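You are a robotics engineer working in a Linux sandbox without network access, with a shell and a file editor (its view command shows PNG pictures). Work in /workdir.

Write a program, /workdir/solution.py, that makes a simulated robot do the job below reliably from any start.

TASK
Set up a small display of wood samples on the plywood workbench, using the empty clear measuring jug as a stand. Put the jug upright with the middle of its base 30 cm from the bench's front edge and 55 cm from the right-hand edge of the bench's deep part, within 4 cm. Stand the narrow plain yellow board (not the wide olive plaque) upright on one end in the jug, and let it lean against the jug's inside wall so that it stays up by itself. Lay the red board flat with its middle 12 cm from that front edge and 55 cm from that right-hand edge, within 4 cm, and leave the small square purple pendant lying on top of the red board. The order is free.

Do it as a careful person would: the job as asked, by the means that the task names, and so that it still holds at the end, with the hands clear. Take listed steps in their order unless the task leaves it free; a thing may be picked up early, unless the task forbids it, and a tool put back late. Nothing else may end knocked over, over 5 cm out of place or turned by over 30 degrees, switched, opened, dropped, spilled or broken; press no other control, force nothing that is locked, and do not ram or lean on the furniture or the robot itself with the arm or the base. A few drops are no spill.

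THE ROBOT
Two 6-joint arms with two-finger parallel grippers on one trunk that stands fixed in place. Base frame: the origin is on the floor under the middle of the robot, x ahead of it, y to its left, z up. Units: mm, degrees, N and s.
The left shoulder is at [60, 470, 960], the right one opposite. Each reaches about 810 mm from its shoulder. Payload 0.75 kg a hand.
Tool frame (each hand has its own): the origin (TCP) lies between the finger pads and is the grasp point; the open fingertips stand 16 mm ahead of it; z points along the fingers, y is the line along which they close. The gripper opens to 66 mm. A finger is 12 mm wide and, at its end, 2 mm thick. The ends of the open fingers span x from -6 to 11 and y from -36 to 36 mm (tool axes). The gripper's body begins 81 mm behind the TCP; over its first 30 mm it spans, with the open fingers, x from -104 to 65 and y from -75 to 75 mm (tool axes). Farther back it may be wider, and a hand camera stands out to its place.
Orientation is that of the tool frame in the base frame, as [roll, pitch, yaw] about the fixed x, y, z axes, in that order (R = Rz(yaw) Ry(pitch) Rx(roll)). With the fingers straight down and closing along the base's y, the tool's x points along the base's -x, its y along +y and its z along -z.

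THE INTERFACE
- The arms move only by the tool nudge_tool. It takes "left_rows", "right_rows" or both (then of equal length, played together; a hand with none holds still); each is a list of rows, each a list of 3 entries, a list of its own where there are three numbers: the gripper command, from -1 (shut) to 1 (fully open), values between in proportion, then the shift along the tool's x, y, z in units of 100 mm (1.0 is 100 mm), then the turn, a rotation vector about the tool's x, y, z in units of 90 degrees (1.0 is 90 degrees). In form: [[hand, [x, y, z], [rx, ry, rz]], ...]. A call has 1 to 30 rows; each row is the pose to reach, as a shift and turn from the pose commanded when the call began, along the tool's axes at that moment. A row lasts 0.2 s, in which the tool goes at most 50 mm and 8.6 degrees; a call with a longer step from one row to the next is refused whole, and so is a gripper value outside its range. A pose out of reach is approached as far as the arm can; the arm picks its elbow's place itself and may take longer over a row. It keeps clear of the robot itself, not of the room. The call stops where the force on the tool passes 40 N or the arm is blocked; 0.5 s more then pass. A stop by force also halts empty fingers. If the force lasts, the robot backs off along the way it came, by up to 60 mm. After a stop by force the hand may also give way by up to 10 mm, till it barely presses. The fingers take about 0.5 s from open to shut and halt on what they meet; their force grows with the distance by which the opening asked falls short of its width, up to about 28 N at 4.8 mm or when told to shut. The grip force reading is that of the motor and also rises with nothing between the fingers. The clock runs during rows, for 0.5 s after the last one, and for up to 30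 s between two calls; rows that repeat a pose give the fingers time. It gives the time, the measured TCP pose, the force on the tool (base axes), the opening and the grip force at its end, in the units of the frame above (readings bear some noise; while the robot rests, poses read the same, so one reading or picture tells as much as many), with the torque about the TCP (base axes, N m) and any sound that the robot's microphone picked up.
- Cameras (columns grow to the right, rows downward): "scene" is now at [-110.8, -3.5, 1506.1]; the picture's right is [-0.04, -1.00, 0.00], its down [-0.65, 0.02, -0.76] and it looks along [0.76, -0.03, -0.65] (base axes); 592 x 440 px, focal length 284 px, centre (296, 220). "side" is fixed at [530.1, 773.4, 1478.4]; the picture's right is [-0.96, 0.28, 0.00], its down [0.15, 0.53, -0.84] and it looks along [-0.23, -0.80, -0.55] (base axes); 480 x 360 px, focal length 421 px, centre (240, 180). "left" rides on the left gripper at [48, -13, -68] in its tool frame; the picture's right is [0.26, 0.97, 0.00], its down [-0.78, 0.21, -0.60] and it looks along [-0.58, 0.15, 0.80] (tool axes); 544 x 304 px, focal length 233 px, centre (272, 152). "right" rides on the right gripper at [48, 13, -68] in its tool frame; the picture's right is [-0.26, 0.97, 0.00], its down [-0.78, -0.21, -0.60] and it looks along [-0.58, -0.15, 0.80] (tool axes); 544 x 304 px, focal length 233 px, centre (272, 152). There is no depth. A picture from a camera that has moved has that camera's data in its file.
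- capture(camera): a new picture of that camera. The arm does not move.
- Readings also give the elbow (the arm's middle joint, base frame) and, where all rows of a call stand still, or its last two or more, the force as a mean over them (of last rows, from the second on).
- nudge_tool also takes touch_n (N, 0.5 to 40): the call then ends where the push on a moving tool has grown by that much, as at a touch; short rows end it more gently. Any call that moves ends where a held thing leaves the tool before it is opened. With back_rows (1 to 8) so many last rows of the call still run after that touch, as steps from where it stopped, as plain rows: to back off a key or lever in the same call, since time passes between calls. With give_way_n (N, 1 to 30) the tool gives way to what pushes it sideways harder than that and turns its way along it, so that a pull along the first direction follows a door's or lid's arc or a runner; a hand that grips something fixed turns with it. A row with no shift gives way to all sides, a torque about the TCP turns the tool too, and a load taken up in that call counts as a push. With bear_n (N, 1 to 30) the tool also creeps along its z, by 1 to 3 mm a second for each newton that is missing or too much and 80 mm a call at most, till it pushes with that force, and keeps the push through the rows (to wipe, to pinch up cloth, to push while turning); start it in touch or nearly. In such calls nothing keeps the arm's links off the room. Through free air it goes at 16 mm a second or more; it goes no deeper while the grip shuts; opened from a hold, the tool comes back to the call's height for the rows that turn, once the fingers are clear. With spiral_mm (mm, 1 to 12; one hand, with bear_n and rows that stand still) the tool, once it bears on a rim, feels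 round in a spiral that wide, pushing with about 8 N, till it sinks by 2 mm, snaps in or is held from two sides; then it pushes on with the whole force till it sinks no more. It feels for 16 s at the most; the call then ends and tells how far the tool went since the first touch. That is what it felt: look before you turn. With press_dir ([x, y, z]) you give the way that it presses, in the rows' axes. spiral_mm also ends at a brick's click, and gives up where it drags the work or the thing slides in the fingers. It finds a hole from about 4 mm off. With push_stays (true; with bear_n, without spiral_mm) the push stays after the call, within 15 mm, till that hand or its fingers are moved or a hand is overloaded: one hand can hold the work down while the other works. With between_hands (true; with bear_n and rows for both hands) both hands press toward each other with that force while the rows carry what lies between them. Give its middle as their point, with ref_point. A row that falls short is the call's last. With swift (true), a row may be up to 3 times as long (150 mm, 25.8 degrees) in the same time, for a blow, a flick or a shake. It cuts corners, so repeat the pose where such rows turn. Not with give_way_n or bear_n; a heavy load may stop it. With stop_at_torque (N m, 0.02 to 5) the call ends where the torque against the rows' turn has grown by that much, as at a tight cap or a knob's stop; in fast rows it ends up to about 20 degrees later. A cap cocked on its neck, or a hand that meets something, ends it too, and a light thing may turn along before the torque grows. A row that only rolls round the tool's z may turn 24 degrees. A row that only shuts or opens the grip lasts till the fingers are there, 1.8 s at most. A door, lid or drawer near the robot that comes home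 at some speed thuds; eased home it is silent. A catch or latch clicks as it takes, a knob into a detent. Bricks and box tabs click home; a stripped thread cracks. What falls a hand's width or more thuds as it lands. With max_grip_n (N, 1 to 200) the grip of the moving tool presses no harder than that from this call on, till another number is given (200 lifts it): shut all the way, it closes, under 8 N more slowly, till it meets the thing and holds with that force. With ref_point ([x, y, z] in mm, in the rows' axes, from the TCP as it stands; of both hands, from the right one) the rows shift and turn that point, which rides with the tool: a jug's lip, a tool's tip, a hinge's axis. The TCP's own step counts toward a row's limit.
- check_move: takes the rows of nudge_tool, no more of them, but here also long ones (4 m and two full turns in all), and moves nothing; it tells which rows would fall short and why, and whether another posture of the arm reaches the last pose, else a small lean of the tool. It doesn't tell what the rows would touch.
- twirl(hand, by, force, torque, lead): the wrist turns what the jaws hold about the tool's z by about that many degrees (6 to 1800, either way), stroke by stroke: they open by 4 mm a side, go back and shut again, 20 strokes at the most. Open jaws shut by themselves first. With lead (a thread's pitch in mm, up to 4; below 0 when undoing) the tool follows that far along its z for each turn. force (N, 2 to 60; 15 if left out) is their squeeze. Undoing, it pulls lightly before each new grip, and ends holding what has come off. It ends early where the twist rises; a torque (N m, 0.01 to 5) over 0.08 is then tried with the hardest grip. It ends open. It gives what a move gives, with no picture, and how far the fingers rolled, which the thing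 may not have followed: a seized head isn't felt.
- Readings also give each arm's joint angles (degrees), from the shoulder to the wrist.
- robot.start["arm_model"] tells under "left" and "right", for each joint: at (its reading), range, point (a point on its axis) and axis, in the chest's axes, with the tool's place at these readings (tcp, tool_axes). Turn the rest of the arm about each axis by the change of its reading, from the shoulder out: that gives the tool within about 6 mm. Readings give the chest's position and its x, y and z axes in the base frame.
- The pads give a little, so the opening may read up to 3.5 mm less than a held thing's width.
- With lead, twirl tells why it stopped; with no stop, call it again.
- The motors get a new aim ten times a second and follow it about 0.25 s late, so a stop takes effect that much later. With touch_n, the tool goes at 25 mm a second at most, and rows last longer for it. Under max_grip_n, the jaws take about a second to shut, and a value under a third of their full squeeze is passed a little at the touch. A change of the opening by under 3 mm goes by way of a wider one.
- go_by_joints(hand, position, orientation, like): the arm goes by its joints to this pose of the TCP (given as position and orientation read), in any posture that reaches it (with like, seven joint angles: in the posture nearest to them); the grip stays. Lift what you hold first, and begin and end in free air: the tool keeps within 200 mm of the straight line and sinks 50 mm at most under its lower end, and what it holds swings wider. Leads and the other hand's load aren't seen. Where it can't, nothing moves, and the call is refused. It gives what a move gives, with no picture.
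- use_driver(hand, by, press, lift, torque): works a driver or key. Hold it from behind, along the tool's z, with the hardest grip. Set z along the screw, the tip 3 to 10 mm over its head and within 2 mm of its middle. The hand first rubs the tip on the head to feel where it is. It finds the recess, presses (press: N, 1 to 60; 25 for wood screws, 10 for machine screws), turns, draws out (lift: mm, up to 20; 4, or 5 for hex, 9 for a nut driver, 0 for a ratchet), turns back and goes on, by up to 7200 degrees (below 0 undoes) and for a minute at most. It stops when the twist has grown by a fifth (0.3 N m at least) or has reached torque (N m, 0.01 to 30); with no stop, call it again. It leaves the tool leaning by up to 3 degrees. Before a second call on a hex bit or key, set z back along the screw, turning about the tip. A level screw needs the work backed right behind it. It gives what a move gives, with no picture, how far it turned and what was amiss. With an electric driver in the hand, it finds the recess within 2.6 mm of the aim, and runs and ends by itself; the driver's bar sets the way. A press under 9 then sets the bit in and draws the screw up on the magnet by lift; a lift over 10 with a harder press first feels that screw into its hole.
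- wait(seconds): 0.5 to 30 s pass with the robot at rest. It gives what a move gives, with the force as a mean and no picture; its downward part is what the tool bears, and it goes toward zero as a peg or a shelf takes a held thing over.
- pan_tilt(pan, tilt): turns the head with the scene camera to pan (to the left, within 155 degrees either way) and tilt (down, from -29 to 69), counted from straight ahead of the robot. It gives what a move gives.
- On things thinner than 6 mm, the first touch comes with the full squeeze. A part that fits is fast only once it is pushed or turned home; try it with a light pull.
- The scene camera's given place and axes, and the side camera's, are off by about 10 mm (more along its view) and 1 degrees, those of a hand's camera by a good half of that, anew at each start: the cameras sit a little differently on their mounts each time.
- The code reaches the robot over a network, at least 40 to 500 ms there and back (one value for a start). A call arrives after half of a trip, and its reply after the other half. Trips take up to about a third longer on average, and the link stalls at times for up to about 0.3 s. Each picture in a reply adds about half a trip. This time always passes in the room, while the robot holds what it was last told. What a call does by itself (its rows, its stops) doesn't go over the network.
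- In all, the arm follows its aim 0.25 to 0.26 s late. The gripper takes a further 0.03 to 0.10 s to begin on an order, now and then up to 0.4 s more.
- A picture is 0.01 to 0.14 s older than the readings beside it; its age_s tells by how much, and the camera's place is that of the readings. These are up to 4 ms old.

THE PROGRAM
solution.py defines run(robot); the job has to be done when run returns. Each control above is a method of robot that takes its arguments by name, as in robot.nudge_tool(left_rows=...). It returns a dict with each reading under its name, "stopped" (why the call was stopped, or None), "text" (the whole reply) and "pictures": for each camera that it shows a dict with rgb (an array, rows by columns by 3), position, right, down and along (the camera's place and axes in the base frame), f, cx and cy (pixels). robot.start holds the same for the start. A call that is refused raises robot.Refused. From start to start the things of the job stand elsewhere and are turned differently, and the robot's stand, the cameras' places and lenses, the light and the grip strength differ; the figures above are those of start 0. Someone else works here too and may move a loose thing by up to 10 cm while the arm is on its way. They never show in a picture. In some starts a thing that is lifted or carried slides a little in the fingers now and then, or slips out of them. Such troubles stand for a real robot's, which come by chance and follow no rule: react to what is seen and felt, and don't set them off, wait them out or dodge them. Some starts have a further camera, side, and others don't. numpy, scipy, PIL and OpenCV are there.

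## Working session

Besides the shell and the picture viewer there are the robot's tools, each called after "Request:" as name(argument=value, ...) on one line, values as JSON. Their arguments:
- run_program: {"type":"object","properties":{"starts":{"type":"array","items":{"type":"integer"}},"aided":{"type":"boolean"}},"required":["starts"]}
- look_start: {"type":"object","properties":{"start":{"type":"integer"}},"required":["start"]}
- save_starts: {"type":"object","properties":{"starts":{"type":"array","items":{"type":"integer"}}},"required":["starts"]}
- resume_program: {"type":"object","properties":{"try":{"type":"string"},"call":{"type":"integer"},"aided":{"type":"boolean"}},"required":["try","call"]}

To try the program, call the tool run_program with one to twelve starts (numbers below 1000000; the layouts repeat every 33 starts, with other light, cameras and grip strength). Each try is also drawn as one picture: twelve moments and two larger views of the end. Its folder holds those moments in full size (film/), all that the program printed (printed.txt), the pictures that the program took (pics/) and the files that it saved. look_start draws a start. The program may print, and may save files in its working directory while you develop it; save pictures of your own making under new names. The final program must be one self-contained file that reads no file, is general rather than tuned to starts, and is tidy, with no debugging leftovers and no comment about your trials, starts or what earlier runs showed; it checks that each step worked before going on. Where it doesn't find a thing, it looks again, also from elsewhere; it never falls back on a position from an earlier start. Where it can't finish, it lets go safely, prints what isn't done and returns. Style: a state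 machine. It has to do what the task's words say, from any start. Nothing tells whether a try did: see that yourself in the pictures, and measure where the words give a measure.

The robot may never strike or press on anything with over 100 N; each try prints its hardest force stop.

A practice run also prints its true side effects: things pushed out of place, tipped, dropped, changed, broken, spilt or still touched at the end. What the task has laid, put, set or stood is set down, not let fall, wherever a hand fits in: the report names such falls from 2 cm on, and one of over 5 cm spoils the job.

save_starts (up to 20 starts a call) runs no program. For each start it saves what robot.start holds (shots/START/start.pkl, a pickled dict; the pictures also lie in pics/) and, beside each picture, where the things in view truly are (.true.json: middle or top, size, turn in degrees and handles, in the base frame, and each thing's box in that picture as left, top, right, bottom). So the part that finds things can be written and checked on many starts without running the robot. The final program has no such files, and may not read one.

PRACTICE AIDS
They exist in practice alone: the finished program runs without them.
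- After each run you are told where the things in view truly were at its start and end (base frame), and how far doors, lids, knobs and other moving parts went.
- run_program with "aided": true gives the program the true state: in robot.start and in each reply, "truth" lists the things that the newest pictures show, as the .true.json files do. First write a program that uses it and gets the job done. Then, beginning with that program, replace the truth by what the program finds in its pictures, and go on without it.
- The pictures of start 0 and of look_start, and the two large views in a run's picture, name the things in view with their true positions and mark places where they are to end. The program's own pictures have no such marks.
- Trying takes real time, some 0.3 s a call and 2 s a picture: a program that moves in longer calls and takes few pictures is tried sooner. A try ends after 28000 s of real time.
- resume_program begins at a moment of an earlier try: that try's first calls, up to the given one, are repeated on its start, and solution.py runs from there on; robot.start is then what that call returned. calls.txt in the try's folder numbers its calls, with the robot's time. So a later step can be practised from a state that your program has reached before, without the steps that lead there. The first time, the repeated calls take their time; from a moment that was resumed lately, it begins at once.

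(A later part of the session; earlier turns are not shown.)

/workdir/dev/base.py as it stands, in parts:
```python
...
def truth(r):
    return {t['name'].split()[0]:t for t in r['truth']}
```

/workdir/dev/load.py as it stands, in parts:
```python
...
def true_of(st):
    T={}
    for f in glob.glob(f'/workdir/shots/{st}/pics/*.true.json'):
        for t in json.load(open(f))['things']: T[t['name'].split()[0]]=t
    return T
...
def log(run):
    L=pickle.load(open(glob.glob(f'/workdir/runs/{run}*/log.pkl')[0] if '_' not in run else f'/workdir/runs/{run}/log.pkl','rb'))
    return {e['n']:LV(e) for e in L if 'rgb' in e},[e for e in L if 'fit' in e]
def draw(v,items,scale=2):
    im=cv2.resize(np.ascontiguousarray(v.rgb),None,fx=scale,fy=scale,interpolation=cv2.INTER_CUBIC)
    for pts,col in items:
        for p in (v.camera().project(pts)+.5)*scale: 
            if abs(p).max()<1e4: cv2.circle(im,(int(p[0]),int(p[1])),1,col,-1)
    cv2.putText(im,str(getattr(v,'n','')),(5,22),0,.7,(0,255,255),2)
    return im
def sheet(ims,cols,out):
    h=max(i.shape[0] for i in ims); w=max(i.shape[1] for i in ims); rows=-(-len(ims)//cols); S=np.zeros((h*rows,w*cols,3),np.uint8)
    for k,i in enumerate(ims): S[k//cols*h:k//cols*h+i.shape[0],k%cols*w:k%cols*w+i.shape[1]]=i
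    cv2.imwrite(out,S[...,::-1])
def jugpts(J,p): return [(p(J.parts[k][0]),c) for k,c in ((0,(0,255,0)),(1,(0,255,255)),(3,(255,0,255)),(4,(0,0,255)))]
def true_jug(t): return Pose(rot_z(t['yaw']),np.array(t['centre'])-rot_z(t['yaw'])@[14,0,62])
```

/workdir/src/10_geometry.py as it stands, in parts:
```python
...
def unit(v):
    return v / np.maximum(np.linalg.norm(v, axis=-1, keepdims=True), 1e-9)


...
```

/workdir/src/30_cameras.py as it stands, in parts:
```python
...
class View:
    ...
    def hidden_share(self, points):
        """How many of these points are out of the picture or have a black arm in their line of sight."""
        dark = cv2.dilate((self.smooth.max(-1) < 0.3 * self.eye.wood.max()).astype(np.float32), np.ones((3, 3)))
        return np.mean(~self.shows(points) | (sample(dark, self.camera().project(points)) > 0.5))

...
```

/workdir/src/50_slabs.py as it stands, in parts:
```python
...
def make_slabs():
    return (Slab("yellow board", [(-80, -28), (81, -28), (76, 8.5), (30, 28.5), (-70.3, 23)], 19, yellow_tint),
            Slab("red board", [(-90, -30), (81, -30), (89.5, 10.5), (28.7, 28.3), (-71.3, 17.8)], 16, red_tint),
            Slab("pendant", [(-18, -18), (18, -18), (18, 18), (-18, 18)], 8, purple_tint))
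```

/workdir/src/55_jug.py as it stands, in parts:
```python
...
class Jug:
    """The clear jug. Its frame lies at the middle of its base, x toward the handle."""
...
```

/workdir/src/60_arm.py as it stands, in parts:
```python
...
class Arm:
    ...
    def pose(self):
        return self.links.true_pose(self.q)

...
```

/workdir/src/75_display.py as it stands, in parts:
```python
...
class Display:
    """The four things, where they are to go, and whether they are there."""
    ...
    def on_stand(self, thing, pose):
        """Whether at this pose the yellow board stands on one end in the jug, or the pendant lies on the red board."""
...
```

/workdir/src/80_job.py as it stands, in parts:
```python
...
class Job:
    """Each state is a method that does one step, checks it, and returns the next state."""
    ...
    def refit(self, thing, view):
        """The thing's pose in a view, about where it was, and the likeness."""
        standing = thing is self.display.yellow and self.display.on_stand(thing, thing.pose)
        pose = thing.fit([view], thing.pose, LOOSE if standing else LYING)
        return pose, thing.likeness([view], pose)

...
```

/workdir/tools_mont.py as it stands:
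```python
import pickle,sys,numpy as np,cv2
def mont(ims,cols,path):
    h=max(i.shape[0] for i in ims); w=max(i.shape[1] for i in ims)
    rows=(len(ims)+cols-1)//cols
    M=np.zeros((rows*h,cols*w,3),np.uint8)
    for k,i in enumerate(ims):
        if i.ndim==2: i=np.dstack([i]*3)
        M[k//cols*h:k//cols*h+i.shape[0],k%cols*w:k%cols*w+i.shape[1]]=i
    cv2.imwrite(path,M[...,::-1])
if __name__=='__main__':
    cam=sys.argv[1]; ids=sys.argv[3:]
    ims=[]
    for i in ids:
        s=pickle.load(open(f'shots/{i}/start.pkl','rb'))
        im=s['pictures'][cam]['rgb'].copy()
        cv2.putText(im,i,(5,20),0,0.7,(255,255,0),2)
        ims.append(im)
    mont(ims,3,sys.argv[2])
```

```bash
cd /workdir && ls runs && cat > dev/t7.py <<'E'
exec(open('dev/load.py').read())
K={'jug':'measuring','yellow board':'yellow','red board':'red','pendant':'purple'}
for run in sys.argv[1:]:
    V,_=log(run); print('==',run)
    for n,v in V.items():
        if v.eye.links and v.e['load'] not in('yellow board','pendant'): continue
        D=Display(v.bench); J=Job.__new__(Job); J.display=D
        for t in D.things: t.pose=v.poses[t.name]
        out=[]
        for t in D.things:
            if t.pose is None or t.name==v.e['load']: continue
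            if v.eye.links and t is not D.stand[[x for x in D.things if x.name==v.e['load']][0]]: continue
            p,l=J.refit(t,v); h=v.hidden_share(t.pose(t.skin)); tr=v.truth.get(K[t.name])
            c=true_jug(tr).p if t is D.jug else np.array(tr['centre'])
            ray=unit(t.pose.p-v.cam.pose.p)
            off=np.linalg.norm((c-t.pose.p)[:2]); sh=np.linalg.norm(np.cross(p.p-t.pose.p,ray))
            out.append(f'{t.name[:3]}{"*" if D.on_stand(t,t.pose) else ""} l{l:.2f} h{h:.2f} s{sh:.0f} T{off:.0f}'+('!' if off>25 else ''))
        print(n,'HAND' if v.eye.links else '',v.e['load'] and v.e['load'][:3],' | '.join(out))
E
python dev/t7.py 015_start3 015_start9 > /tmp/a.txt & python dev/t7.py 015_start7 015_start10 > /tmp/b.txt; wait; cat /tmp/a.txt /tmp/b.txt
```

```text
002_start0
003_start0
003_start1
003_start11
004_start0
004_start3
005_start1
005_start10
005_start12
005_start14
005_start16
005_start18
005_start19
005_start2
005_start4
005_start5
005_start7
005_start8
006_start0
007_start0
007_start3
007_start4
007_start5
008_start0
008_start7
009_start0
009_start7
010_start33
010_start7
011_start7
012_start4
013_start1
014_start1
015_start10
015_start3
015_start7
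015_start9
== 015_start3
75  None 
76  None 
77  None jug l1.35 h0.00 s0 T6
78  None jug l1.34 h0.00 s0 T6 | yel l0.89 h0.00 s0 T5
79  None jug l1.38 h0.00 s0 T6 | yel l0.89 h0.00 s0 T5 | red l0.91 h0.03 s0 T8
83  None jug l1.34 h0.02 s0 T6 | yel l0.88 h0.00 s0 T5 | red l0.92 h0.03 s0 T8 | pen l0.86 h0.00 s0 T5
96  jug yel l0.89 h0.00 s0 T5 | red l0.91 h0.02 s0 T8 | pen l0.86 h0.00 s1 T5
98  jug yel l0.89 h0.00 s0 T5 | red l0.92 h0.04 s0 T8 | pen l0.89 h0.00 s0 T5
124  None jug l1.16 h0.00 s1 T6 | yel l0.90 h0.00 s0 T5 | red l0.92 h0.03 s0 T8 | pen l0.86 h0.00 s0 T5
128  None jug l1.16 h0.00 s1 T6 | yel l0.90 h0.00 s1 T5 | red l0.92 h0.03 s0 T8 | pen l0.88 h0.00 s0 T5
141  None jug l1.17 h0.00 s0 T6 | yel l0.53 h0.00 s19 T81! | red l0.92 h0.03 s0 T8 | pen l0.86 h0.00 s0 T5
145  None jug l1.16 h0.00 s1 T6 | yel l0.90 h0.00 s1 T5 | red l0.91 h0.03 s0 T8 | pen l0.87 h0.00 s0 T5
158 HAND yel jug l0.00 h1.00 s0 T6
159  yel jug l1.15 h0.00 s1 T6 | red l0.59 h0.54 s2 T8 | pen l0.88 h0.00 s0 T5
163 HAND yel jug l0.00 h1.00 s0 T6
164  yel jug l1.13 h0.00 s0 T6 | red l0.91 h0.03 s0 T8 | pen l0.85 h0.00 s0 T5
173 HAND yel jug l0.00 h1.00 s0 T6
179 HAND yel jug l0.05 h0.87 s3 T6
199  None jug l1.09 h0.00 s2 T6 | yel* l0.81 h0.00 s6 T5 | red l0.91 h0.03 s0 T8 | pen l0.88 h0.00 s0 T5
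203  None jug l1.10 h0.00 s2 T6 | yel* l0.83 h0.00 s6 T5 | red l0.90 h0.06 s0 T8 | pen l0.88 h0.00 s0 T5
218  red jug l1.11 h0.00 s2 T6 | yel* l0.83 h0.00 s6 T5 | pen l0.88 h0.00 s0 T5
223  red jug l0.31 h0.48 s2 T6 | yel* l0.53 h0.34 s6 T5 | pen l0.88 h0.00 s0 T5
228  red jug l0.17 h0.00 s12 T131! | yel l0.81 h0.00 s1 T152! | pen l0.85 h0.00 s0 T5
232  red jug l0.86 h0.00 s1 T9 | yel l0.78 h0.00 s1 T152! | pen l0.87 h0.00 s1 T5
251  None jug l0.99 h0.00 s1 T9 | yel l0.79 h0.00 s1 T152! | red l0.94 h0.00 s3 T9 | pen l0.87 h0.00 s0 T5
255  None jug l0.99 h0.00 s1 T9 | yel l0.79 h0.00 s0 T152! | red l0.93 h0.00 s2 T9 | pen l0.89 h0.00 s1 T5
258  None jug l0.93 h0.00 s2 T7 | yel l0.79 h0.00 s1 T152! | red l0.93 h0.00 s3 T9 | pen l0.87 h0.00 s0 T5
265  None jug l1.02 h0.00 s3 T7 | yel l0.70 h0.00 s3 T152! | red l0.94 h0.00 s3 T9 | pen l0.87 h0.00 s1 T5
274  None jug l1.00 h0.00 s3 T7 | yel l0.70 h0.00 s1 T152! | red l0.94 h0.00 s3 T9 | pen l0.87 h0.00 s0 T5
282  None jug l1.04 h0.00 s4 T7 | yel l0.69 h0.00 s2 T152! | red l0.94 h0.00 s3 T9 | pen l0.88 h0.00 s1 T5
289  None jug l0.94 h0.00 s2 T7 | red l0.94 h0.00 s3 T9 | pen l0.89 h0.00 s0 T5
290  None jug l0.93 h0.00 s2 T7 | red l0.93 h0.00 s3 T9 | pen l0.87 h0.00 s0 T5
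294  None jug l0.85 h0.02 s2 T7 | yel* l0.81 h0.00 s0 T10 | red l0.93 h0.00 s3 T9 | pen l0.86 h0.00 s0 T5
297  None jug l0.94 h0.00 s2 T7 | yel* l0.80 h0.00 s1 T5 | red l0.93 h0.00 s3 T9 | pen l0.87 h0.00 s0 T5
301  None jug l0.92 h0.00 s2 T7 | yel* l0.80 h0.00 s1 T5 | red l0.93 h0.00 s3 T9 | pen l0.87 h0.00 s1 T5
314  red jug l0.78 h0.00 s2 T7 | yel* l0.82 h0.00 s1 T5 | pen l0.88 h0.00 s0 T5
318  red jug l0.26 h0.41 s5 T7 | yel* l0.52 h0.43 s2 T5 | pen l0.86 h0.00 s0 T5
323  red jug l0.28 h0.00 s8 T127! | yel l0.80 h0.00 s2 T155! | pen l0.87 h0.00 s0 T5
327  red jug l1.08 h0.00 s0 T9 | yel l0.80 h0.00 s2 T155! | pen l0.85 h0.00 s0 T5
345  None jug l1.09 h0.00 s0 T9 | yel l0.77 h0.00 s1 T155! | red l0.91 h0.00 s3 T8 | pen l0.87 h0.00 s0 T5
349  None jug l1.08 h0.00 s0 T9 | yel l0.79 h0.00 s2 T155! | red l0.93 h0.00 s2 T8 | pen l0.88 h0.00 s0 T5
355  None jug l0.79 h0.03 s1 T9 | yel l0.79 h0.00 s1 T155! | red l0.91 h0.00 s3 T8 | pen l0.87 h0.00 s0 T5
358  None jug l1.08 h0.00 s2 T7 | yel l0.79 h0.00 s2 T155! | red l0.91 h0.00 s3 T8 | pen l0.87 h0.00 s0 T5
359  None jug l1.08 h0.00 s2 T7 | red l0.91 h0.00 s3 T8 | pen l0.89 h0.00 s0 T5
360  None jug l1.07 h0.00 s2 T7 | red l0.91 h0.00 s3 T8 | pen l0.87 h0.00 s0 T5
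369  None jug l1.08 h0.00 s2 T7 | yel* l0.80 h0.00 s1 T5 | red l0.93 h0.00 s2 T8 | pen l0.86 h0.00 s1 T5
372  None jug l1.07 h0.00 s2 T7 | yel* l0.81 h0.00 s5 T4 | red l0.91 h0.00 s3 T8 | pen l0.87 h0.00 s0 T5
376  None jug l1.08 h0.00 s2 T7 | yel* l0.80 h0.00 s4 T4 | red l0.92 h0.00 s2 T8 | pen l0.88 h0.00 s0 T5
392  red jug l1.10 h0.00 s2 T7 | yel* l0.80 h0.00 s5 T4 | pen l0.85 h0.00 s0 T5
396  red jug l0.27 h0.49 s3 T7 | yel* l0.51 h0.46 s1 T4 | pen l0.88 h0.00 s0 T5
401  red jug l0.18 h0.00 s5 T94! | yel l0.80 h0.00 s0 T153! | pen l0.88 h0.00 s1 T5
405  red jug l1.10 h0.00 s0 T9 | yel l0.79 h0.00 s0 T153! | pen l0.89 h0.00 s0 T5
423  None jug l1.08 h0.00 s0 T9 | yel l0.78 h0.00 s1 T153! | red l0.91 h0.00 s4 T10 | pen l0.85 h0.00 s1 T5
427  None jug l1.07 h0.00 s0 T9 | yel l0.79 h0.00 s1 T153! | red l0.91 h0.00 s4 T10 | pen l0.88 h0.00 s0 T5
430  None jug l1.10 h0.00 s1 T7 | yel l0.79 h0.00 s1 T153! | red l0.91 h0.00 s4 T10 | pen l0.87 h0.00 s0 T5
431  None jug l1.08 h0.00 s2 T7 | red l0.91 h0.00 s4 T10 | pen l0.88 h0.00 s0 T5
432  None jug l1.09 h0.00 s2 T7 | red l0.91 h0.00 s4 T10 | pen l0.89 h0.00 s0 T5
436  None jug l1.12 h0.06 s1 T7 | yel* l0.80 h0.00 s0 T10 | red l0.92 h0.00 s4 T10 | pen l0.88 h0.00 s0 T5
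439  None jug l1.08 h0.00 s2 T7 | yel* l0.81 h0.00 s3 T2 | red l0.92 h0.00 s4 T10 | pen l0.87 h0.00 s1 T5
443  None jug l1.07 h0.00 s1 T7 | yel* l0.80 h0.00 s3 T2 | red l0.92 h0.01 s4 T10 | pen l0.87 h0.00 s0 T5
460  red jug l1.10 h0.00 s2 T7 | yel* l0.82 h0.00 s3 T2 | pen l0.87 h0.00 s0 T5
464  red jug l0.32 h0.51 s5 T7 | yel* l0.49 h0.45 s3 T2 | pen l0.87 h0.00 s0 T5
468  red jug l0.16 h0.47 s7 T110! | yel l0.84 h0.00 s0 T153! | pen l0.87 h0.00 s0 T5
488  None jug l0.16 h0.00 s18 T110! | yel l0.78 h0.00 s1 T153! | red l0.89 h0.00 s3 T10 | pen l0.86 h0.00 s1 T5
492  None jug l1.08 h0.00 s0 T9 | yel l0.80 h0.00 s1 T153! | red l0.89 h0.12 s3 T10 | pen l0.87 h0.00 s0 T5
498  None jug l0.77 h0.04 s1 T9 | yel l0.79 h0.00 s1 T153! | red l0.89 h0.00 s3 T10 | pen l0.87 h0.00 s0 T5
501  None jug l1.09 h0.00 s1 T8 | yel l0.79 h0.00 s1 T153! | red l0.89 h0.00 s3 T10 | pen l0.88 h0.00 s0 T5
502  None jug l1.08 h0.00 s1 T8 | red l0.89 h0.00 s3 T10 | pen l0.89 h0.00 s0 T5
503  None jug l1.09 h0.00 s1 T8 | red l0.89 h0.00 s3 T10 | pen l0.87 h0.00 s1 T5
507  None jug l1.10 h0.00 s1 T8 | yel* l0.81 h0.00 s0 T11 | red l0.91 h0.10 s2 T10 | pen l0.87 h0.00 s1 T5
510  None jug l1.10 h0.00 s1 T8 | yel* l0.80 h0.00 s3 T2 | red l0.89 h0.00 s3 T10 | pen l0.88 h0.00 s0 T5
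514  None jug l1.02 h0.00 s2 T8 | yel* l0.80 h0.00 s2 T2 | red l0.89 h0.00 s3 T10 | pen l0.89 h0.00 s0 T5
531 HAND pen red l0.00 h1.00 s0 T10
532  pen jug l1.11 h0.00 s1 T8 | yel* l0.81 h0.00 s2 T2 | red l0.89 h0.00 s3 T10
535 HAND pen red l0.69 h0.51 s3 T10
536  pen jug l0.88 h0.05 s3 T8 | yel* l0.75 h0.14 s1 T2 | red l0.71 h0.22 s4 T10
557  None jug l1.09 h0.00 s1 T8 | yel* l0.81 h0.00 s2 T2 | red l0.80 h0.00 s5 T11 | pen* l0.69 h0.00 s2 T7
== 015_start9
76  None 
77  None 
78  None jug l1.52 h0.00 s0 T6
79  None jug l1.48 h0.00 s0 T6 | yel l0.94 h0.00 s0 T16
80  None jug l1.49 h0.00 s0 T6 | yel l0.94 h0.00 s0 T16 | red l0.87 h0.00 s0 T6
84  None jug l1.42 h0.00 s0 T6 | yel l0.94 h0.00 s0 T16 | red l0.87 h0.00 s0 T6 | pen l0.89 h0.00 s0 T5
102  jug yel l0.94 h0.00 s1 T16 | red l0.87 h0.00 s0 T6 | pen l0.87 h0.00 s0 T5
104  jug yel l0.94 h0.00 s0 T16 | red l0.87 h0.00 s0 T6 | pen l0.87 h0.00 s0 T5
123  None jug l1.07 h0.00 s1 T6 | yel l0.94 h0.00 s0 T16 | red l0.87 h0.00 s0 T6 | pen l0.88 h0.00 s0 T5
127  None jug l1.09 h0.00 s1 T6 | yel l0.94 h0.00 s0 T16 | red l0.87 h0.00 s0 T6 | pen l0.87 h0.00 s0 T5
141 HAND yel jug l0.00 h1.00 s0 T6
142  yel jug l0.52 h0.61 s5 T6 | red l0.84 h0.19 s1 T6 | pen l0.88 h0.00 s0 T5
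145 HAND yel jug l0.01 h0.98 s3 T127!
146  yel jug l0.07 h0.27 s6 T127! | red l0.64 h0.34 s2 T6 | pen l0.89 h0.00 s0 T5
149 HAND yel jug l0.00 h1.00 s0 T7
150  yel jug l0.83 h0.10 s0 T7 | red l0.86 h0.05 s0 T6 | pen l0.86 h0.00 s0 T5
169  None jug l1.09 h0.00 s0 T7 | yel l0.89 h0.00 s3 T6 | red l0.87 h0.00 s0 T6 | pen l0.88 h0.00 s0 T5
173  None jug l0.17 h0.00 s22 T85! | yel l0.90 h0.00 s3 T6 | red l0.87 h0.00 s0 T6 | pen l0.87 h0.00 s0 T5
189  jug yel l0.91 h0.00 s3 T6 | red l0.87 h0.00 s0 T6 | pen l0.87 h0.00 s0 T5
191  jug yel l0.93 h0.00 s4 T6 | red l0.87 h0.00 s0 T6 | pen l0.90 h0.00 s0 T5
211  None jug l1.03 h0.00 s2 T5 | yel l0.90 h0.00 s3 T6 | red l0.87 h0.00 s0 T6 | pen l0.89 h0.00 s0 T5
215  None jug l1.03 h0.00 s2 T5 | yel l0.89 h0.00 s3 T6 | red l0.88 h0.05 s0 T6 | pen l0.88 h0.00 s0 T5
235  None jug l1.07 h0.00 s2 T5 | yel l0.34 h0.00 s11 T5 | red l0.87 h0.00 s0 T6 | pen l0.87 h0.00 s0 T5
239  None jug l1.03 h0.00 s2 T5 | yel l0.91 h0.00 s0 T18 | red l0.86 h0.05 s1 T6 | pen l0.88 h0.00 s1 T5
256 HAND yel jug l0.00 h1.00 s0 T5
257  yel jug l0.69 h0.25 s2 T5 | red l0.86 h0.06 s0 T6 | pen l0.88 h0.00 s0 T5
260 HAND yel jug l0.00 h1.00 s0 T5
261  yel jug l0.72 h0.22 s2 T5 | red l0.86 h0.06 s0 T6 | pen l0.88 h0.00 s0 T5
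280  None jug l1.05 h0.00 s2 T5 | yel l0.90 h0.00 s3 T5 | red l0.87 h0.00 s0 T6 | pen l0.89 h0.00 s0 T5
284  None jug l1.03 h0.00 s2 T5 | yel l0.90 h0.00 s3 T5 | red l0.82 h0.18 s1 T6 | pen l0.88 h0.00 s1 T5
301 HAND yel jug l0.00 h1.00 s0 T5
302  yel jug l0.74 h0.32 s1 T5 | red l0.85 h0.38 s3 T6 | pen l0.86 h0.00 s1 T5
307 HAND yel jug l0.00 h1.00 s0 T5
308  yel jug l1.11 h0.00 s2 T5 | red l0.87 h0.00 s0 T6 | pen l0.86 h0.00 s0 T5
313 HAND yel jug l0.00 h1.00 s0 T5
320 HAND yel jug l0.04 h0.94 s6 T5
337  None jug l1.01 h0.00 s3 T5 | yel* l0.78 h0.00 s5 T0 | red l0.87 h0.00 s0 T6 | pen l0.86 h0.00 s0 T5
341  None jug l1.03 h0.00 s4 T5 | yel* l0.78 h0.00 s6 T0 | red l0.90 h0.00 s1 T6 | pen l0.89 h0.00 s0 T5
358  red jug l1.02 h0.00 s3 T5 | yel* l0.77 h0.00 s6 T0 | pen l0.89 h0.00 s0 T5
366  None jug l1.03 h0.00 s4 T5 | yel* l0.78 h0.00 s5 T0 | red l0.27 h0.00 s16 T43! | pen l0.87 h0.00 s0 T5
370  None jug l1.04 h0.00 s3 T5 | yel* l0.77 h0.00 s6 T0 | red l0.88 h0.00 s1 T6 | pen l0.88 h0.00 s0 T5
385  red jug l1.05 h0.00 s3 T5 | yel* l0.78 h0.00 s5 T0 | pen l0.88 h0.00 s0 T5
389  red jug l0.55 h0.51 s4 T5 | yel* l0.40 h0.41 s4 T0 | pen l0.88 h0.00 s0 T5
393  red jug l0.47 h0.52 s6 T5 | yel l0.61 h0.14 s2 T162! | pen l0.88 h0.00 s0 T5
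414  None jug l1.02 h0.00 s4 T5 | yel l0.52 h0.00 s3 T162! | red l0.89 h0.00 s3 T2 | pen l0.85 h0.00 s0 T5
418  None jug l1.08 h0.01 s3 T5 | yel* l0.81 h0.00 s1 T13 | red l0.89 h0.00 s3 T2 | pen l0.88 h0.00 s0 T5
421  None jug l1.01 h0.00 s3 T5 | yel* l0.82 h0.00 s1 T8 | red l0.89 h0.00 s3 T2 | pen l0.87 h0.00 s1 T5
425  None jug l1.01 h0.00 s3 T5 | yel* l0.83 h0.00 s1 T8 | red l0.90 h0.00 s3 T2 | pen l0.87 h0.00 s0 T5
440 HAND pen red l0.00 h1.00 s0 T2
441  pen jug l1.06 h0.00 s3 T5 | yel* l0.85 h0.00 s1 T8 | red l0.89 h0.03 s3 T2
444 HAND pen red l0.74 h0.47 s5 T2
445  pen jug l0.66 h0.15 s5 T5 | yel* l0.73 h0.17 s2 T8 | red l0.69 h0.35 s3 T2
468  None jug l1.02 h0.00 s3 T5 | yel* l0.84 h0.00 s1 T8 | red l0.80 h0.03 s4 T6 | pen* l0.68 h0.00 s1 T5
== 015_start7
77  None 
78  None 
79  None jug l1.06 h0.00 s0 T4
80  None jug l1.08 h0.00 s0 T4 | yel l0.89 h0.00 s0 T5
81  None jug l1.08 h0.00 s0 T4 | yel l0.89 h0.00 s0 T5 | red l0.89 h0.00 s0 T7
85  None jug l1.08 h0.01 s0 T4 | yel l0.89 h0.00 s0 T5 | red l0.89 h0.00 s0 T7 | pen l0.86 h0.00 s1 T4
91  None jug l1.09 h0.00 s1 T5 | yel l0.89 h0.00 s0 T5 | red l0.89 h0.00 s0 T7 | pen l0.82 h0.00 s1 T4
112  None jug l1.09 h0.00 s1 T5 | yel l0.89 h0.00 s6 T8 | red l0.89 h0.00 s0 T7 | pen l0.84 h0.00 s0 T4
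116  None jug l1.09 h0.00 s1 T5 | yel l0.89 h0.00 s6 T8 | red l0.89 h0.00 s0 T7 | pen l0.83 h0.00 s0 T4
123  None jug l1.04 h0.00 s1 T4 | yel l0.88 h0.02 s6 T8 | red l0.89 h0.00 s0 T7 | pen l0.84 h0.00 s0 T4
143 HAND yel jug l0.00 h1.00 s0 T4
144  yel jug l0.55 h0.35 s2 T4 | red l0.89 h0.00 s0 T7 | pen l0.00 h1.00 s0 T4
148 HAND yel jug l0.00 h1.00 s0 T154!
149  yel jug l0.70 h0.10 s1 T154! | red l0.89 h0.00 s0 T7 | pen l0.84 h0.00 s0 T4
166  None jug l0.86 h0.00 s0 T154! | yel l0.93 h0.00 s3 T4 | red l0.89 h0.00 s0 T7 | pen l0.82 h0.00 s0 T4
170  None jug l0.85 h0.00 s0 T154! | yel l0.93 h0.00 s3 T4 | red l0.89 h0.00 s0 T7 | pen l0.84 h0.00 s0 T4
175  None jug l0.51 h0.09 s0 T154! | yel l0.93 h0.00 s3 T4 | red l0.89 h0.00 s0 T7 | pen l0.82 h0.00 s0 T4
179  None jug l0.59 h0.17 s4 T154! | yel l0.93 h0.00 s3 T4 | red l0.89 h0.00 s0 T7 | pen l0.84 h0.00 s0 T4
184  None yel l0.92 h0.00 s3 T4 | red l0.89 h0.00 s0 T7 | pen l0.83 h0.00 s0 T4
185  None yel l0.93 h0.00 s3 T4 | red l0.89 h0.00 s0 T7 | pen l0.82 h0.00 s0 T4
189  None jug l1.04 h0.00 s0 T4 | yel l0.93 h0.00 s3 T4 | red l0.89 h0.00 s0 T7 | pen l0.83 h0.00 s0 T4
204  jug yel l0.91 h0.00 s3 T4 | red l0.89 h0.00 s0 T7 | pen l0.83 h0.00 s1 T4
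206  jug yel l0.93 h0.00 s3 T4 | red l0.89 h0.00 s0 T7 | pen l0.87 h0.00 s0 T4
225  None jug l0.82 h0.00 s2 T4 | yel l0.93 h0.00 s3 T4 | red l0.89 h0.00 s0 T7 | pen l0.82 h0.00 s0 T4
229  None jug l0.84 h0.00 s2 T4 | yel l0.93 h0.00 s3 T4 | red l0.89 h0.00 s0 T7 | pen l0.82 h0.00 s0 T4
250  None jug l0.85 h0.00 s2 T4 | yel l0.93 h0.00 s7 T8 | red l0.89 h0.00 s0 T7 | pen l0.82 h0.00 s0 T4
254  None jug l0.84 h0.00 s2 T4 | yel l0.94 h0.00 s7 T8 | red l0.89 h0.00 s0 T7 | pen l0.82 h0.00 s0 T4
273 HAND yel jug l0.43 h0.60 s0 T4
274  yel jug l0.26 h0.18 s8 T4 | red l0.89 h0.00 s0 T7 | pen l0.65 h0.47 s0 T4
301  None jug l-0.05 h0.00 s2 T124! | yel l0.92 h0.00 s3 T4 | red l0.89 h0.00 s0 T7 | pen l0.82 h0.00 s0 T4
305  None jug l0.84 h0.02 s0 T2 | yel l0.92 h0.00 s3 T4 | red l0.89 h0.00 s0 T7 | pen l0.88 h0.00 s0 T4
308  None jug l0.86 h0.00 s3 T4 | yel l0.92 h0.00 s3 T4 | red l0.89 h0.00 s0 T7 | pen l0.82 h0.00 s1 T4
312  None jug l0.88 h0.00 s3 T4 | yel l0.92 h0.00 s3 T4 | red l0.89 h0.00 s0 T7 | pen l0.83 h0.00 s0 T4
333 HAND yel jug l0.39 h0.56 s0 T4
334  yel jug l0.44 h0.17 s5 T4 | red l0.89 h0.00 s0 T7 | pen l0.81 h0.33 s1 T4
338 HAND yel jug l0.03 h0.14 s3 T136!
339  yel jug l0.25 h0.43 s6 T136! | red l0.90 h0.01 s0 T7 | pen l0.03 h1.00 s6 T4
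342 HAND yel jug l0.17 h0.40 s4 T2
343  yel jug l0.85 h0.00 s0 T2 | red l0.91 h0.01 s0 T7 | pen l0.03 h1.00 s6 T4
364  None jug l0.86 h0.00 s0 T2 | yel l0.93 h0.00 s2 T3 | red l0.89 h0.00 s0 T7 | pen l0.83 h0.00 s0 T4
368  None jug l0.86 h0.03 s0 T2 | yel l0.93 h0.00 s2 T3 | red l0.89 h0.00 s0 T7 | pen l0.85 h0.00 s0 T4
371  None jug l0.86 h0.00 s3 T5 | yel l0.93 h0.00 s2 T3 | red l0.89 h0.00 s0 T7 | pen l0.84 h0.00 s1 T4
375  None jug l0.38 h0.44 s1 T5 | yel l0.93 h0.00 s2 T3 | red l0.89 h0.00 s0 T7 | pen l0.83 h0.00 s0 T4
389 HAND yel jug l0.27 h0.76 s1 T5
390  yel jug l0.57 h0.15 s5 T5 | red l0.90 h0.00 s0 T7 | pen l0.83 h0.00 s0 T4
394 HAND yel jug l0.54 h0.24 s2 T5
395  yel jug l0.82 h0.00 s3 T5 | red l0.89 h0.00 s0 T7 | pen l0.84 h0.00 s0 T4
402 HAND yel jug l0.58 h0.30 s2 T5
409 HAND yel jug l0.37 h0.56 s3 T5
427  None jug l0.90 h0.00 s3 T5 | yel* l0.76 h0.00 s10 T3 | red l0.89 h0.00 s0 T7 | pen l0.83 h0.00 s0 T4
431  None jug l0.90 h0.00 s3 T5 | yel* l0.77 h0.00 s10 T3 | red l0.88 h0.04 s1 T7 | pen l0.82 h0.00 s1 T4
450  red jug l0.90 h0.00 s4 T5 | yel* l0.75 h0.00 s10 T3 | pen l0.83 h0.00 s0 T4
454  red jug l0.90 h0.00 s4 T5 | yel* l0.77 h0.00 s9 T3 | pen l0.83 h0.00 s0 T4
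477  None jug l0.90 h0.00 s3 T5 | yel* l0.76 h0.00 s10 T3 | red l0.88 h0.19 s2 T3 | pen l0.84 h0.00 s0 T4
481  None jug l0.88 h0.00 s4 T5 | yel* l0.75 h0.00 s9 T3 | red l0.88 h0.23 s2 T3 | pen l0.84 h0.00 s0 T4
501  red jug l0.42 h0.19 s6 T5 | yel* l0.50 h0.01 s7 T3 | pen l0.82 h0.00 s0 T4
505  red jug l0.55 h0.20 s6 T5 | yel* l0.55 h0.21 s7 T3 | pen l0.82 h0.00 s0 T4
510  red jug l0.14 h0.45 s6 T83! | yel l0.56 h0.01 s10 T3 | pen l0.82 h0.00 s0 T4
514  red jug l0.10 h0.44 s4 T83! | yel l0.55 h0.00 s0 T11 | pen l0.82 h0.00 s0 T4
533  None jug l0.00 h0.00 s7 T83! | yel l0.76 h0.00 s0 T11 | red l0.87 h0.16 s4 T3 | pen l0.84 h0.00 s0 T4
537  None jug l-0.00 h0.00 s6 T83! | yel l0.78 h0.00 s0 T11 | red l0.87 h0.17 s4 T3 | pen l0.84 h0.00 s0 T4
541  None jug l-0.01 h0.02 s9 T83! | yel l0.60 h0.25 s1 T11 | red l0.87 h0.21 s4 T3 | pen l0.87 h0.00 s0 T4
544  None jug l0.87 h0.00 s2 T4 | yel* l0.75 h0.00 s1 T11 | red l0.88 h0.17 s4 T3 | pen l0.82 h0.00 s1 T4
548  None jug l0.88 h0.01 s2 T4 | yel* l0.79 h0.00 s1 T11 | red l0.87 h0.21 s4 T3 | pen l0.88 h0.00 s1 T4
551  None jug l0.88 h0.00 s3 T4 | yel* l0.76 h0.00 s6 T4 | red l0.87 h0.18 s4 T3 | pen l0.84 h0.00 s0 T4
555  None jug l0.90 h0.00 s2 T4 | yel* l0.75 h0.00 s6 T4 | red l0.88 h0.19 s4 T3 | pen l0.85 h0.00 s0 T4
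577  red jug l0.32 h0.23 s5 T4 | yel* l0.46 h0.08 s4 T4 | pen l0.83 h0.00 s0 T4
581  red jug l0.51 h0.21 s5 T4 | yel* l0.55 h0.17 s5 T4 | pen l0.83 h0.00 s1 T4
586  red jug l0.11 h0.45 s6 T85! | yel l0.55 h0.01 s6 T4 | pen l0.82 h0.00 s0 T4
591  red jug l0.19 h0.00 s7 T154! | yel l0.77 h0.00 s7 T4 | pen l0.84 h0.20 s0 T4
596  red jug l0.28 h0.28 s3 T4 | yel* l0.51 h0.03 s5 T4 | pen l0.83 h0.00 s0 T4
615  None jug l0.84 h0.00 s0 T4 | yel* l0.75 h0.00 s6 T4 | red l0.88 h0.17 s3 T3 | pen l0.83 h0.00 s0 T4
619  None jug l0.85 h0.00 s0 T4 | yel* l0.77 h0.00 s6 T4 | red l0.87 h0.21 s3 T3 | pen l0.89 h0.00 s1 T4
622  None jug l0.88 h0.00 s3 T4 | yel* l0.77 h0.00 s6 T4 | red l0.88 h0.16 s3 T3 | pen l0.83 h0.00 s1 T4
626  None jug l0.23 h0.54 s4 T4 | yel* l0.47 h0.47 s4 T4 | red l0.87 h0.18 s2 T3 | pen l0.83 h0.00 s0 T4
645  red jug l0.37 h0.19 s5 T4 | yel* l0.47 h0.03 s5 T4 | pen l0.84 h0.00 s1 T4
649  red jug l0.57 h0.20 s5 T4 | yel* l0.53 h0.20 s5 T4 | pen l0.82 h0.00 s0 T4
668  None jug l0.89 h0.00 s3 T4 | yel* l0.73 h0.00 s7 T4 | red l0.89 h0.10 s3 T4 | pen l0.82 h0.00 s0 T4
672  None jug l0.92 h0.00 s3 T4 | yel* l0.72 h0.00 s6 T4 | red l0.89 h0.09 s3 T4 | pen l0.84 h0.00 s1 T4
685 HAND pen red l0.97 h0.50 s3 T4
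686  pen jug l0.85 h0.00 s3 T4 | yel* l0.73 h0.00 s6 T4 | red l0.89 h0.10 s3 T4
689 HAND pen red l0.73 h0.54 s2 T4
690  pen jug l0.26 h0.42 s3 T4 | yel* l0.48 h0.33 s4 T4 | red l0.84 h0.28 s4 T4
694 HAND pen red l0.99 h0.42 s3 T4
695  pen jug l0.11 h0.00 s23 T119! | yel l0.73 h0.00 s7 T4 | red l0.89 h0.12 s3 T4
698 HAND pen red l0.99 h0.57 s2 T4
699  pen jug l0.08 h0.00 s18 T119! | yel l0.74 h0.00 s6 T4 | red l0.89 h0.11 s3 T4
702 HAND pen red l0.99 h0.56 s3 T4
703  pen jug l0.89 h0.00 s0 T1 | yel* l0.75 h0.00 s6 T4 | red l0.89 h0.12 s3 T4
721  None jug l0.91 h0.00 s0 T1 | yel* l0.71 h0.00 s6 T4 | red l0.89 h0.11 s3 T4 | pen l0.82 h0.00 s1 T4
725  None jug l0.86 h0.02 s1 T1 | yel* l0.60 h0.14 s8 T4 | red l0.90 h0.08 s2 T4 | pen l0.87 h0.00 s1 T4
728  None jug l0.89 h0.00 s3 T4 | yel* l0.74 h0.00 s7 T4 | red l0.89 h0.10 s3 T4 | pen l0.83 h0.00 s1 T4
732  None jug l0.91 h0.00 s3 T4 | yel* l0.74 h0.00 s6 T4 | red l0.88 h0.10 s3 T4 | pen l0.83 h0.00 s1 T4
748 HAND pen red l0.98 h0.47 s1 T4
749  pen jug l0.87 h0.00 s3 T4 | yel* l0.74 h0.00 s6 T4 | red l0.89 h0.12 s3 T4
752 HAND pen red l0.73 h0.53 s2 T4
753  pen jug l0.26 h0.42 s2 T4 | yel* l0.48 h0.31 s2 T4 | red l0.84 h0.27 s4 T4
757 HAND pen red l0.98 h0.56 s2 T4
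758  pen jug l0.03 h0.00 s20 T125! | yel l0.74 h0.00 s7 T4 | red l0.88 h0.12 s3 T4
761 HAND pen red l0.99 h0.58 s2 T4
762  pen jug l0.07 h0.00 s19 T125! | yel l0.75 h0.00 s6 T4 | red l0.89 h0.12 s3 T4
780  None jug l-0.11 h0.00 s8 T125! | yel l0.73 h0.00 s7 T4 | red l0.89 h0.08 s3 T4 | pen l0.81 h0.00 s1 T5
784  None jug l0.21 h0.02 s27 T125! | yel l0.35 h0.38 s9 T4 | red l0.90 h0.09 s2 T4 | pen l0.86 h0.00 s1 T5
788  None jug l0.08 h0.00 s23 T125! | yel l0.73 h0.00 s7 T4 | red l0.89 h0.06 s3 T4 | pen l0.84 h0.00 s1 T5
793  None jug l-0.05 h0.01 s5 T125! | yel l0.28 h0.40 s8 T4 | red l0.89 h0.13 s3 T4 | pen l0.81 h0.00 s1 T5
796  None jug l0.88 h0.00 s2 T3 | yel* l0.73 h0.00 s7 T4 | red l0.89 h0.09 s3 T4 | pen l0.82 h0.00 s1 T5
800  None jug l0.88 h0.00 s2 T3 | yel* l0.74 h0.00 s6 T4 | red l0.89 h0.09 s3 T4 | pen l0.81 h0.00 s1 T5
812 HAND pen red l0.99 h0.52 s2 T4
813  pen jug l0.87 h0.00 s2 T3 | yel* l0.74 h0.00 s6 T4 | red l0.89 h0.10 s3 T4
816 HAND pen red l0.73 h0.54 s2 T4
817  pen jug l0.27 h0.42 s2 T3 | yel* l0.48 h0.34 s2 T4 | red l0.84 h0.28 s4 T4
821 HAND pen red l0.99 h0.52 s2 T4
822  pen jug l0.04 h0.00 s16 T129! | yel l0.74 h0.00 s6 T4 | red l0.88 h0.15 s3 T4
825 HAND pen red l0.99 h0.65 s2 T4
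826  pen jug l0.06 h0.00 s19 T129! | yel l0.73 h0.00 s7 T4 | red l0.89 h0.12 s3 T4
846  None jug l0.05 h0.00 s19 T129! | yel l0.72 h0.00 s7 T4 | red l0.89 h0.10 s3 T4 | pen l0.83 h0.00 s1 T4
850  None jug l0.05 h0.00 s18 T129! | yel l0.72 h0.00 s7 T4 | red l0.89 h0.08 s3 T4 | pen l0.83 h0.00 s1 T4
854  None jug l0.06 h0.00 s19 T129! | yel l0.75 h0.00 s7 T4 | red l0.88 h0.14 s3 T4 | pen l0.89 h0.00 s0 T5
859  None jug l0.67 h0.00 s3 T4 | yel* l0.74 h0.00 s7 T4 | red l0.89 h0.10 s3 T4 | pen l0.84 h0.00 s1 T5
863  None jug l0.67 h0.00 s3 T4 | yel* l0.74 h0.00 s6 T4 | red l0.89 h0.10 s3 T4 | pen l0.86 h0.00 s0 T5
877 HAND pen red l0.00 h1.00 s0 T4
878  pen jug l0.66 h0.00 s3 T4 | yel* l0.74 h0.00 s7 T4 | red l0.89 h0.12 s3 T4
881 HAND pen red l0.71 h0.56 s4 T4
882  pen jug l0.19 h0.53 s3 T4 | yel* l0.49 h0.27 s3 T4 | red l0.86 h0.28 s3 T4
902  None jug l0.67 h0.00 s3 T4 | yel* l0.76 h0.00 s6 T4 | red l0.79 h0.12 s5 T7 | pen* l0.76 h0.00 s1 T2
== 015_start10
78  None 
79  None 
80  None jug l1.80 h0.00 s0 T4
81  None jug l1.78 h0.00 s0 T4 | yel l0.87 h0.00 s0 T5
82  None jug l1.74 h0.00 s0 T4 | yel l0.87 h0.00 s0 T5 | red l0.92 h0.35 s0 T5
86  None jug l1.71 h0.00 s0 T4 | yel l0.86 h0.00 s0 T5 | red l0.92 h0.35 s0 T5 | pen l0.88 h0.00 s0 T5
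108  jug yel l0.83 h0.03 s1 T5 | red l0.90 h0.37 s0 T5 | pen l0.89 h0.00 s0 T5
110  jug yel l0.88 h0.00 s0 T5 | red l0.91 h0.38 s0 T5 | pen l0.89 h0.00 s0 T5
129  None jug l1.44 h0.00 s1 T6 | yel l0.87 h0.00 s0 T5 | red l0.92 h0.35 s0 T5 | pen l0.89 h0.00 s0 T5
133  None jug l1.43 h0.00 s2 T6 | yel l0.87 h0.00 s0 T5 | red l0.93 h0.37 s0 T5 | pen l0.88 h0.00 s0 T5
150 HAND yel jug l0.00 h1.00 s0 T6
151  yel jug l1.45 h0.00 s1 T6 | red l0.93 h0.38 s1 T5 | pen l0.91 h0.00 s0 T5
154 HAND yel jug l0.00 h1.00 s0 T6
155  yel jug l1.42 h0.00 s2 T6 | red l0.90 h0.37 s0 T5 | pen l0.87 h0.00 s0 T5
173  None jug l1.43 h0.00 s1 T6 | yel l0.86 h0.00 s1 T5 | red l0.92 h0.35 s0 T5 | pen l0.91 h0.00 s0 T5
177  None jug l1.42 h0.00 s1 T6 | yel l0.89 h0.00 s1 T5 | red l0.91 h0.37 s0 T5 | pen l0.91 h0.00 s0 T5
191 HAND yel jug l0.00 h1.00 s0 T6
192  yel jug l1.44 h0.00 s1 T6 | red l0.93 h0.38 s0 T5 | pen l0.91 h0.00 s0 T5
197 HAND yel jug l0.38 h0.54 s1 T6
198  yel jug l1.40 h0.00 s2 T6 | red l0.90 h0.37 s0 T5 | pen l0.88 h0.00 s0 T5
206 HAND yel jug l0.81 h0.38 s0 T6
212 HAND yel jug l0.79 h0.29 s0 T6
230  None jug l1.25 h0.00 s3 T6 | yel* l0.84 h0.00 s5 T9 | red l0.92 h0.35 s0 T5 | pen l0.89 h0.00 s0 T5
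234  None jug l1.19 h0.00 s2 T6 | yel* l0.85 h0.00 s6 T9 | red l0.91 h0.37 s0 T5 | pen l0.91 h0.00 s0 T5
249  red jug l1.22 h0.00 s2 T6 | yel* l0.82 h0.00 s6 T9 | pen l0.89 h0.00 s0 T5
253  red jug l0.39 h0.55 s5 T6 | yel* l0.49 h0.47 s4 T9 | pen l0.91 h0.00 s0 T5
257  red jug l0.23 h0.51 s4 T104! | yel l0.52 h0.40 s6 T9 | pen l0.89 h0.00 s0 T5
262  red jug l0.09 h0.02 s19 T123! | yel l0.80 h0.00 s5 T9 | pen l0.91 h0.00 s0 T5
266  red jug l1.23 h0.00 s0 T3 | yel* l0.82 h0.00 s5 T9 | pen l0.91 h0.00 s0 T5
285  None jug l1.20 h0.00 s0 T3 | yel* l0.85 h0.00 s7 T9 | red l0.89 h0.38 s2 T4 | pen l0.88 h0.00 s0 T5
289  None jug l1.15 h0.00 s0 T3 | yel* l0.83 h0.00 s7 T9 | red l0.91 h0.38 s2 T4 | pen l0.88 h0.00 s0 T5
292  None jug l1.22 h0.00 s0 T4 | yel* l0.83 h0.00 s5 T9 | red l0.91 h0.38 s2 T4 | pen l0.90 h0.00 s0 T5
296  None jug l1.23 h0.00 s0 T4 | yel* l0.84 h0.00 s7 T9 | red l0.90 h0.39 s2 T4 | pen l0.88 h0.00 s0 T5
313  red jug l1.22 h0.00 s1 T4 | yel* l0.83 h0.00 s5 T9 | pen l0.88 h0.00 s0 T5
317  red jug l0.40 h0.55 s3 T4 | yel* l0.48 h0.49 s4 T9 | pen l0.92 h0.00 s0 T5
336  None jug l1.23 h0.00 s1 T4 | yel* l0.83 h0.00 s6 T9 | red l0.92 h0.13 s2 T2 | pen l0.92 h0.00 s0 T5
340  None jug l1.19 h0.00 s1 T4 | yel* l0.85 h0.00 s7 T9 | red l0.91 h0.26 s2 T2 | pen l0.91 h0.00 s0 T5
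354 HAND pen red l0.00 h1.00 s0 T2
355  pen jug l1.23 h0.00 s1 T4 | yel* l0.85 h0.00 s5 T9 | red l0.92 h0.19 s2 T2
359 HAND pen red l0.91 h0.54 s2 T2
360  pen jug l0.69 h0.45 s6 T4 | yel* l0.41 h0.49 s4 T9 | red l0.86 h0.40 s2 T2
363 HAND pen red l0.91 h0.52 s1 T2
364  pen jug l0.72 h0.34 s2 T72! | yel l0.42 h0.49 s6 T9 | red l0.85 h0.41 s2 T2
384  None jug l0.18 h0.00 s6 T72! | yel l0.81 h0.00 s9 T9 | red l0.82 h0.17 s2 T2 | pen* l0.69 h0.00 s3 T3
388  None jug l1.16 h0.00 s0 T3 | yel* l0.84 h0.00 s7 T9 | red l0.83 h0.26 s2 T2 | pen* l0.75 h0.00 s3 T3
391  None jug l1.20 h0.00 s1 T3 | yel* l0.83 h0.00 s5 T9 | red l0.82 h0.15 s2 T2 | pen* l0.68 h0.00 s3 T3
```

```bash
cd /workdir && cat > /tmp/q.py <<'E'
exec(open('dev/load.py').read())
for st in range(20):
    try: T=true_of(st); w=T['workbench']['top']
    except Exception as e: print(st,e); continue
    c=np.array([w[0]-360,w[1]-647.5,900])
    print(st,' '.join(f"{k}:{(np.array(t['centre'])-c).round().astype(int).tolist()}" for k,t in T.items() if 'centre' in t))
V,_=log('015_start7'); J=Jug()
V3,_=log('015_start3')
Y=make_slabs()[0]
sheet([draw(V[166],jugpts(J,V[166].poses['jug'])),draw(V3[251],[(V3[251].poses['yellow board'](Y.corners),(255,0,0))])],1,'v/a.png')
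E
python /tmp/q.py
```

```text
0 measuring:[250, 640, 62] yellow:[113, 456, 9] red:[120, 116, 8] purple:[119, 730, 4]
1 measuring:[250, 640, 62] yellow:[120, 370, 9] red:[336, 232, 8] purple:[152, 748, 4] blue:[335, 1014, 5] round:[325, 1220, 5]
2 measuring:[250, 640, 62] yellow:[354, 360, 9] red:[160, 226, 8] purple:[171, 806, 4] blue:[335, 1014, 5] round:[325, 1220, 5]
3 measuring:[250, 642, 62] yellow:[203, 322, 9] red:[90, 172, 8] purple:[126, 804, 4] blue:[335, 1016, 5]
4 measuring:[250, 640, 62] yellow:[120, 428, 9] red:[246, 252, 8] purple:[178, 786, 4] blue:[335, 1014, 5] round:[325, 1220, 5]
5 measuring:[250, 642, 62] yellow:[147, 378, 9] red:[310, 246, 8] purple:[134, 832, 4] blue:[335, 1016, 5] round:[325, 1220, 5]
6 measuring:[250, 640, 62] yellow:[89, 438, 9] red:[288, 244, 8] purple:[49, 794, 4] blue:[335, 1014, 5] round:[325, 1220, 5]
7 measuring:[250, 640, 62] yellow:[364, 424, 9] red:[136, 138, 8] purple:[140, 758, 4] blue:[335, 1014, 5]
8 measuring:[250, 640, 62] yellow:[201, 356, 9] red:[284, 122, 8] purple:[155, 830, 4] blue:[335, 1014, 5]
9 measuring:[250, 640, 62] yellow:[115, 454, 9] red:[218, 226, 8] purple:[144, 732, 4] blue:[335, 1014, 5] round:[325, 1220, 5]
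10 measuring:[250, 642, 62] yellow:[334, 340, 9] red:[138, 350, 8] purple:[92, 836, 4] blue:[335, 1016, 5] round:[325, 1220, 5]
11 measuring:[250, 640, 62] yellow:[98, 406, 9] red:[218, 226, 8] purple:[125, 706, 4] blue:[335, 1014, 5] round:[325, 1220, 5]
12 measuring:[250, 640, 62] yellow:[124, 406, 9] red:[185, 238, 8] purple:[119, 770, 4] blue:[335, 1014, 5] round:[325, 1220, 5]
13 measuring:[250, 640, 62] yellow:[106, 392, 9] red:[249, 190, 8] purple:[116, 800, 4] blue:[335, 1014, 5] round:[325, 1220, 5]
14 measuring:[250, 640, 62] yellow:[170, 438, 9] red:[303, 226, 8] purple:[56, 692, 4] blue:[335, 1014, 5] round:[325, 1220, 5]
15 measuring:[250, 640, 62] yellow:[290, 348, 9] red:[134, 102, 8] purple:[196, 804, 4] blue:[335, 1014, 5] round:[325, 1220, 5]
16 measuring:[250, 640, 62] yellow:[122, 438, 9] red:[218, 198, 8] purple:[149, 786, 4] blue:[335, 1014, 5]
17 measuring:[250, 642, 62] yellow:[93, 342, 9] red:[320, 168, 8] purple:[220, 780, 4] blue:[335, 1016, 5] round:[325, 1220, 5]
18 measuring:[250, 642, 62] yellow:[153, 430, 9] red:[139, 202, 8] purple:[161, 764, 4] blue:[335, 1016, 5] round:[325, 1220, 5]
19 measuring:[250, 640, 62] yellow:[195, 394, 9] red:[181, 138, 8] purple:[25, 748, 4] blue:[335, 1014, 5] round:[325, 1220, 5]
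```

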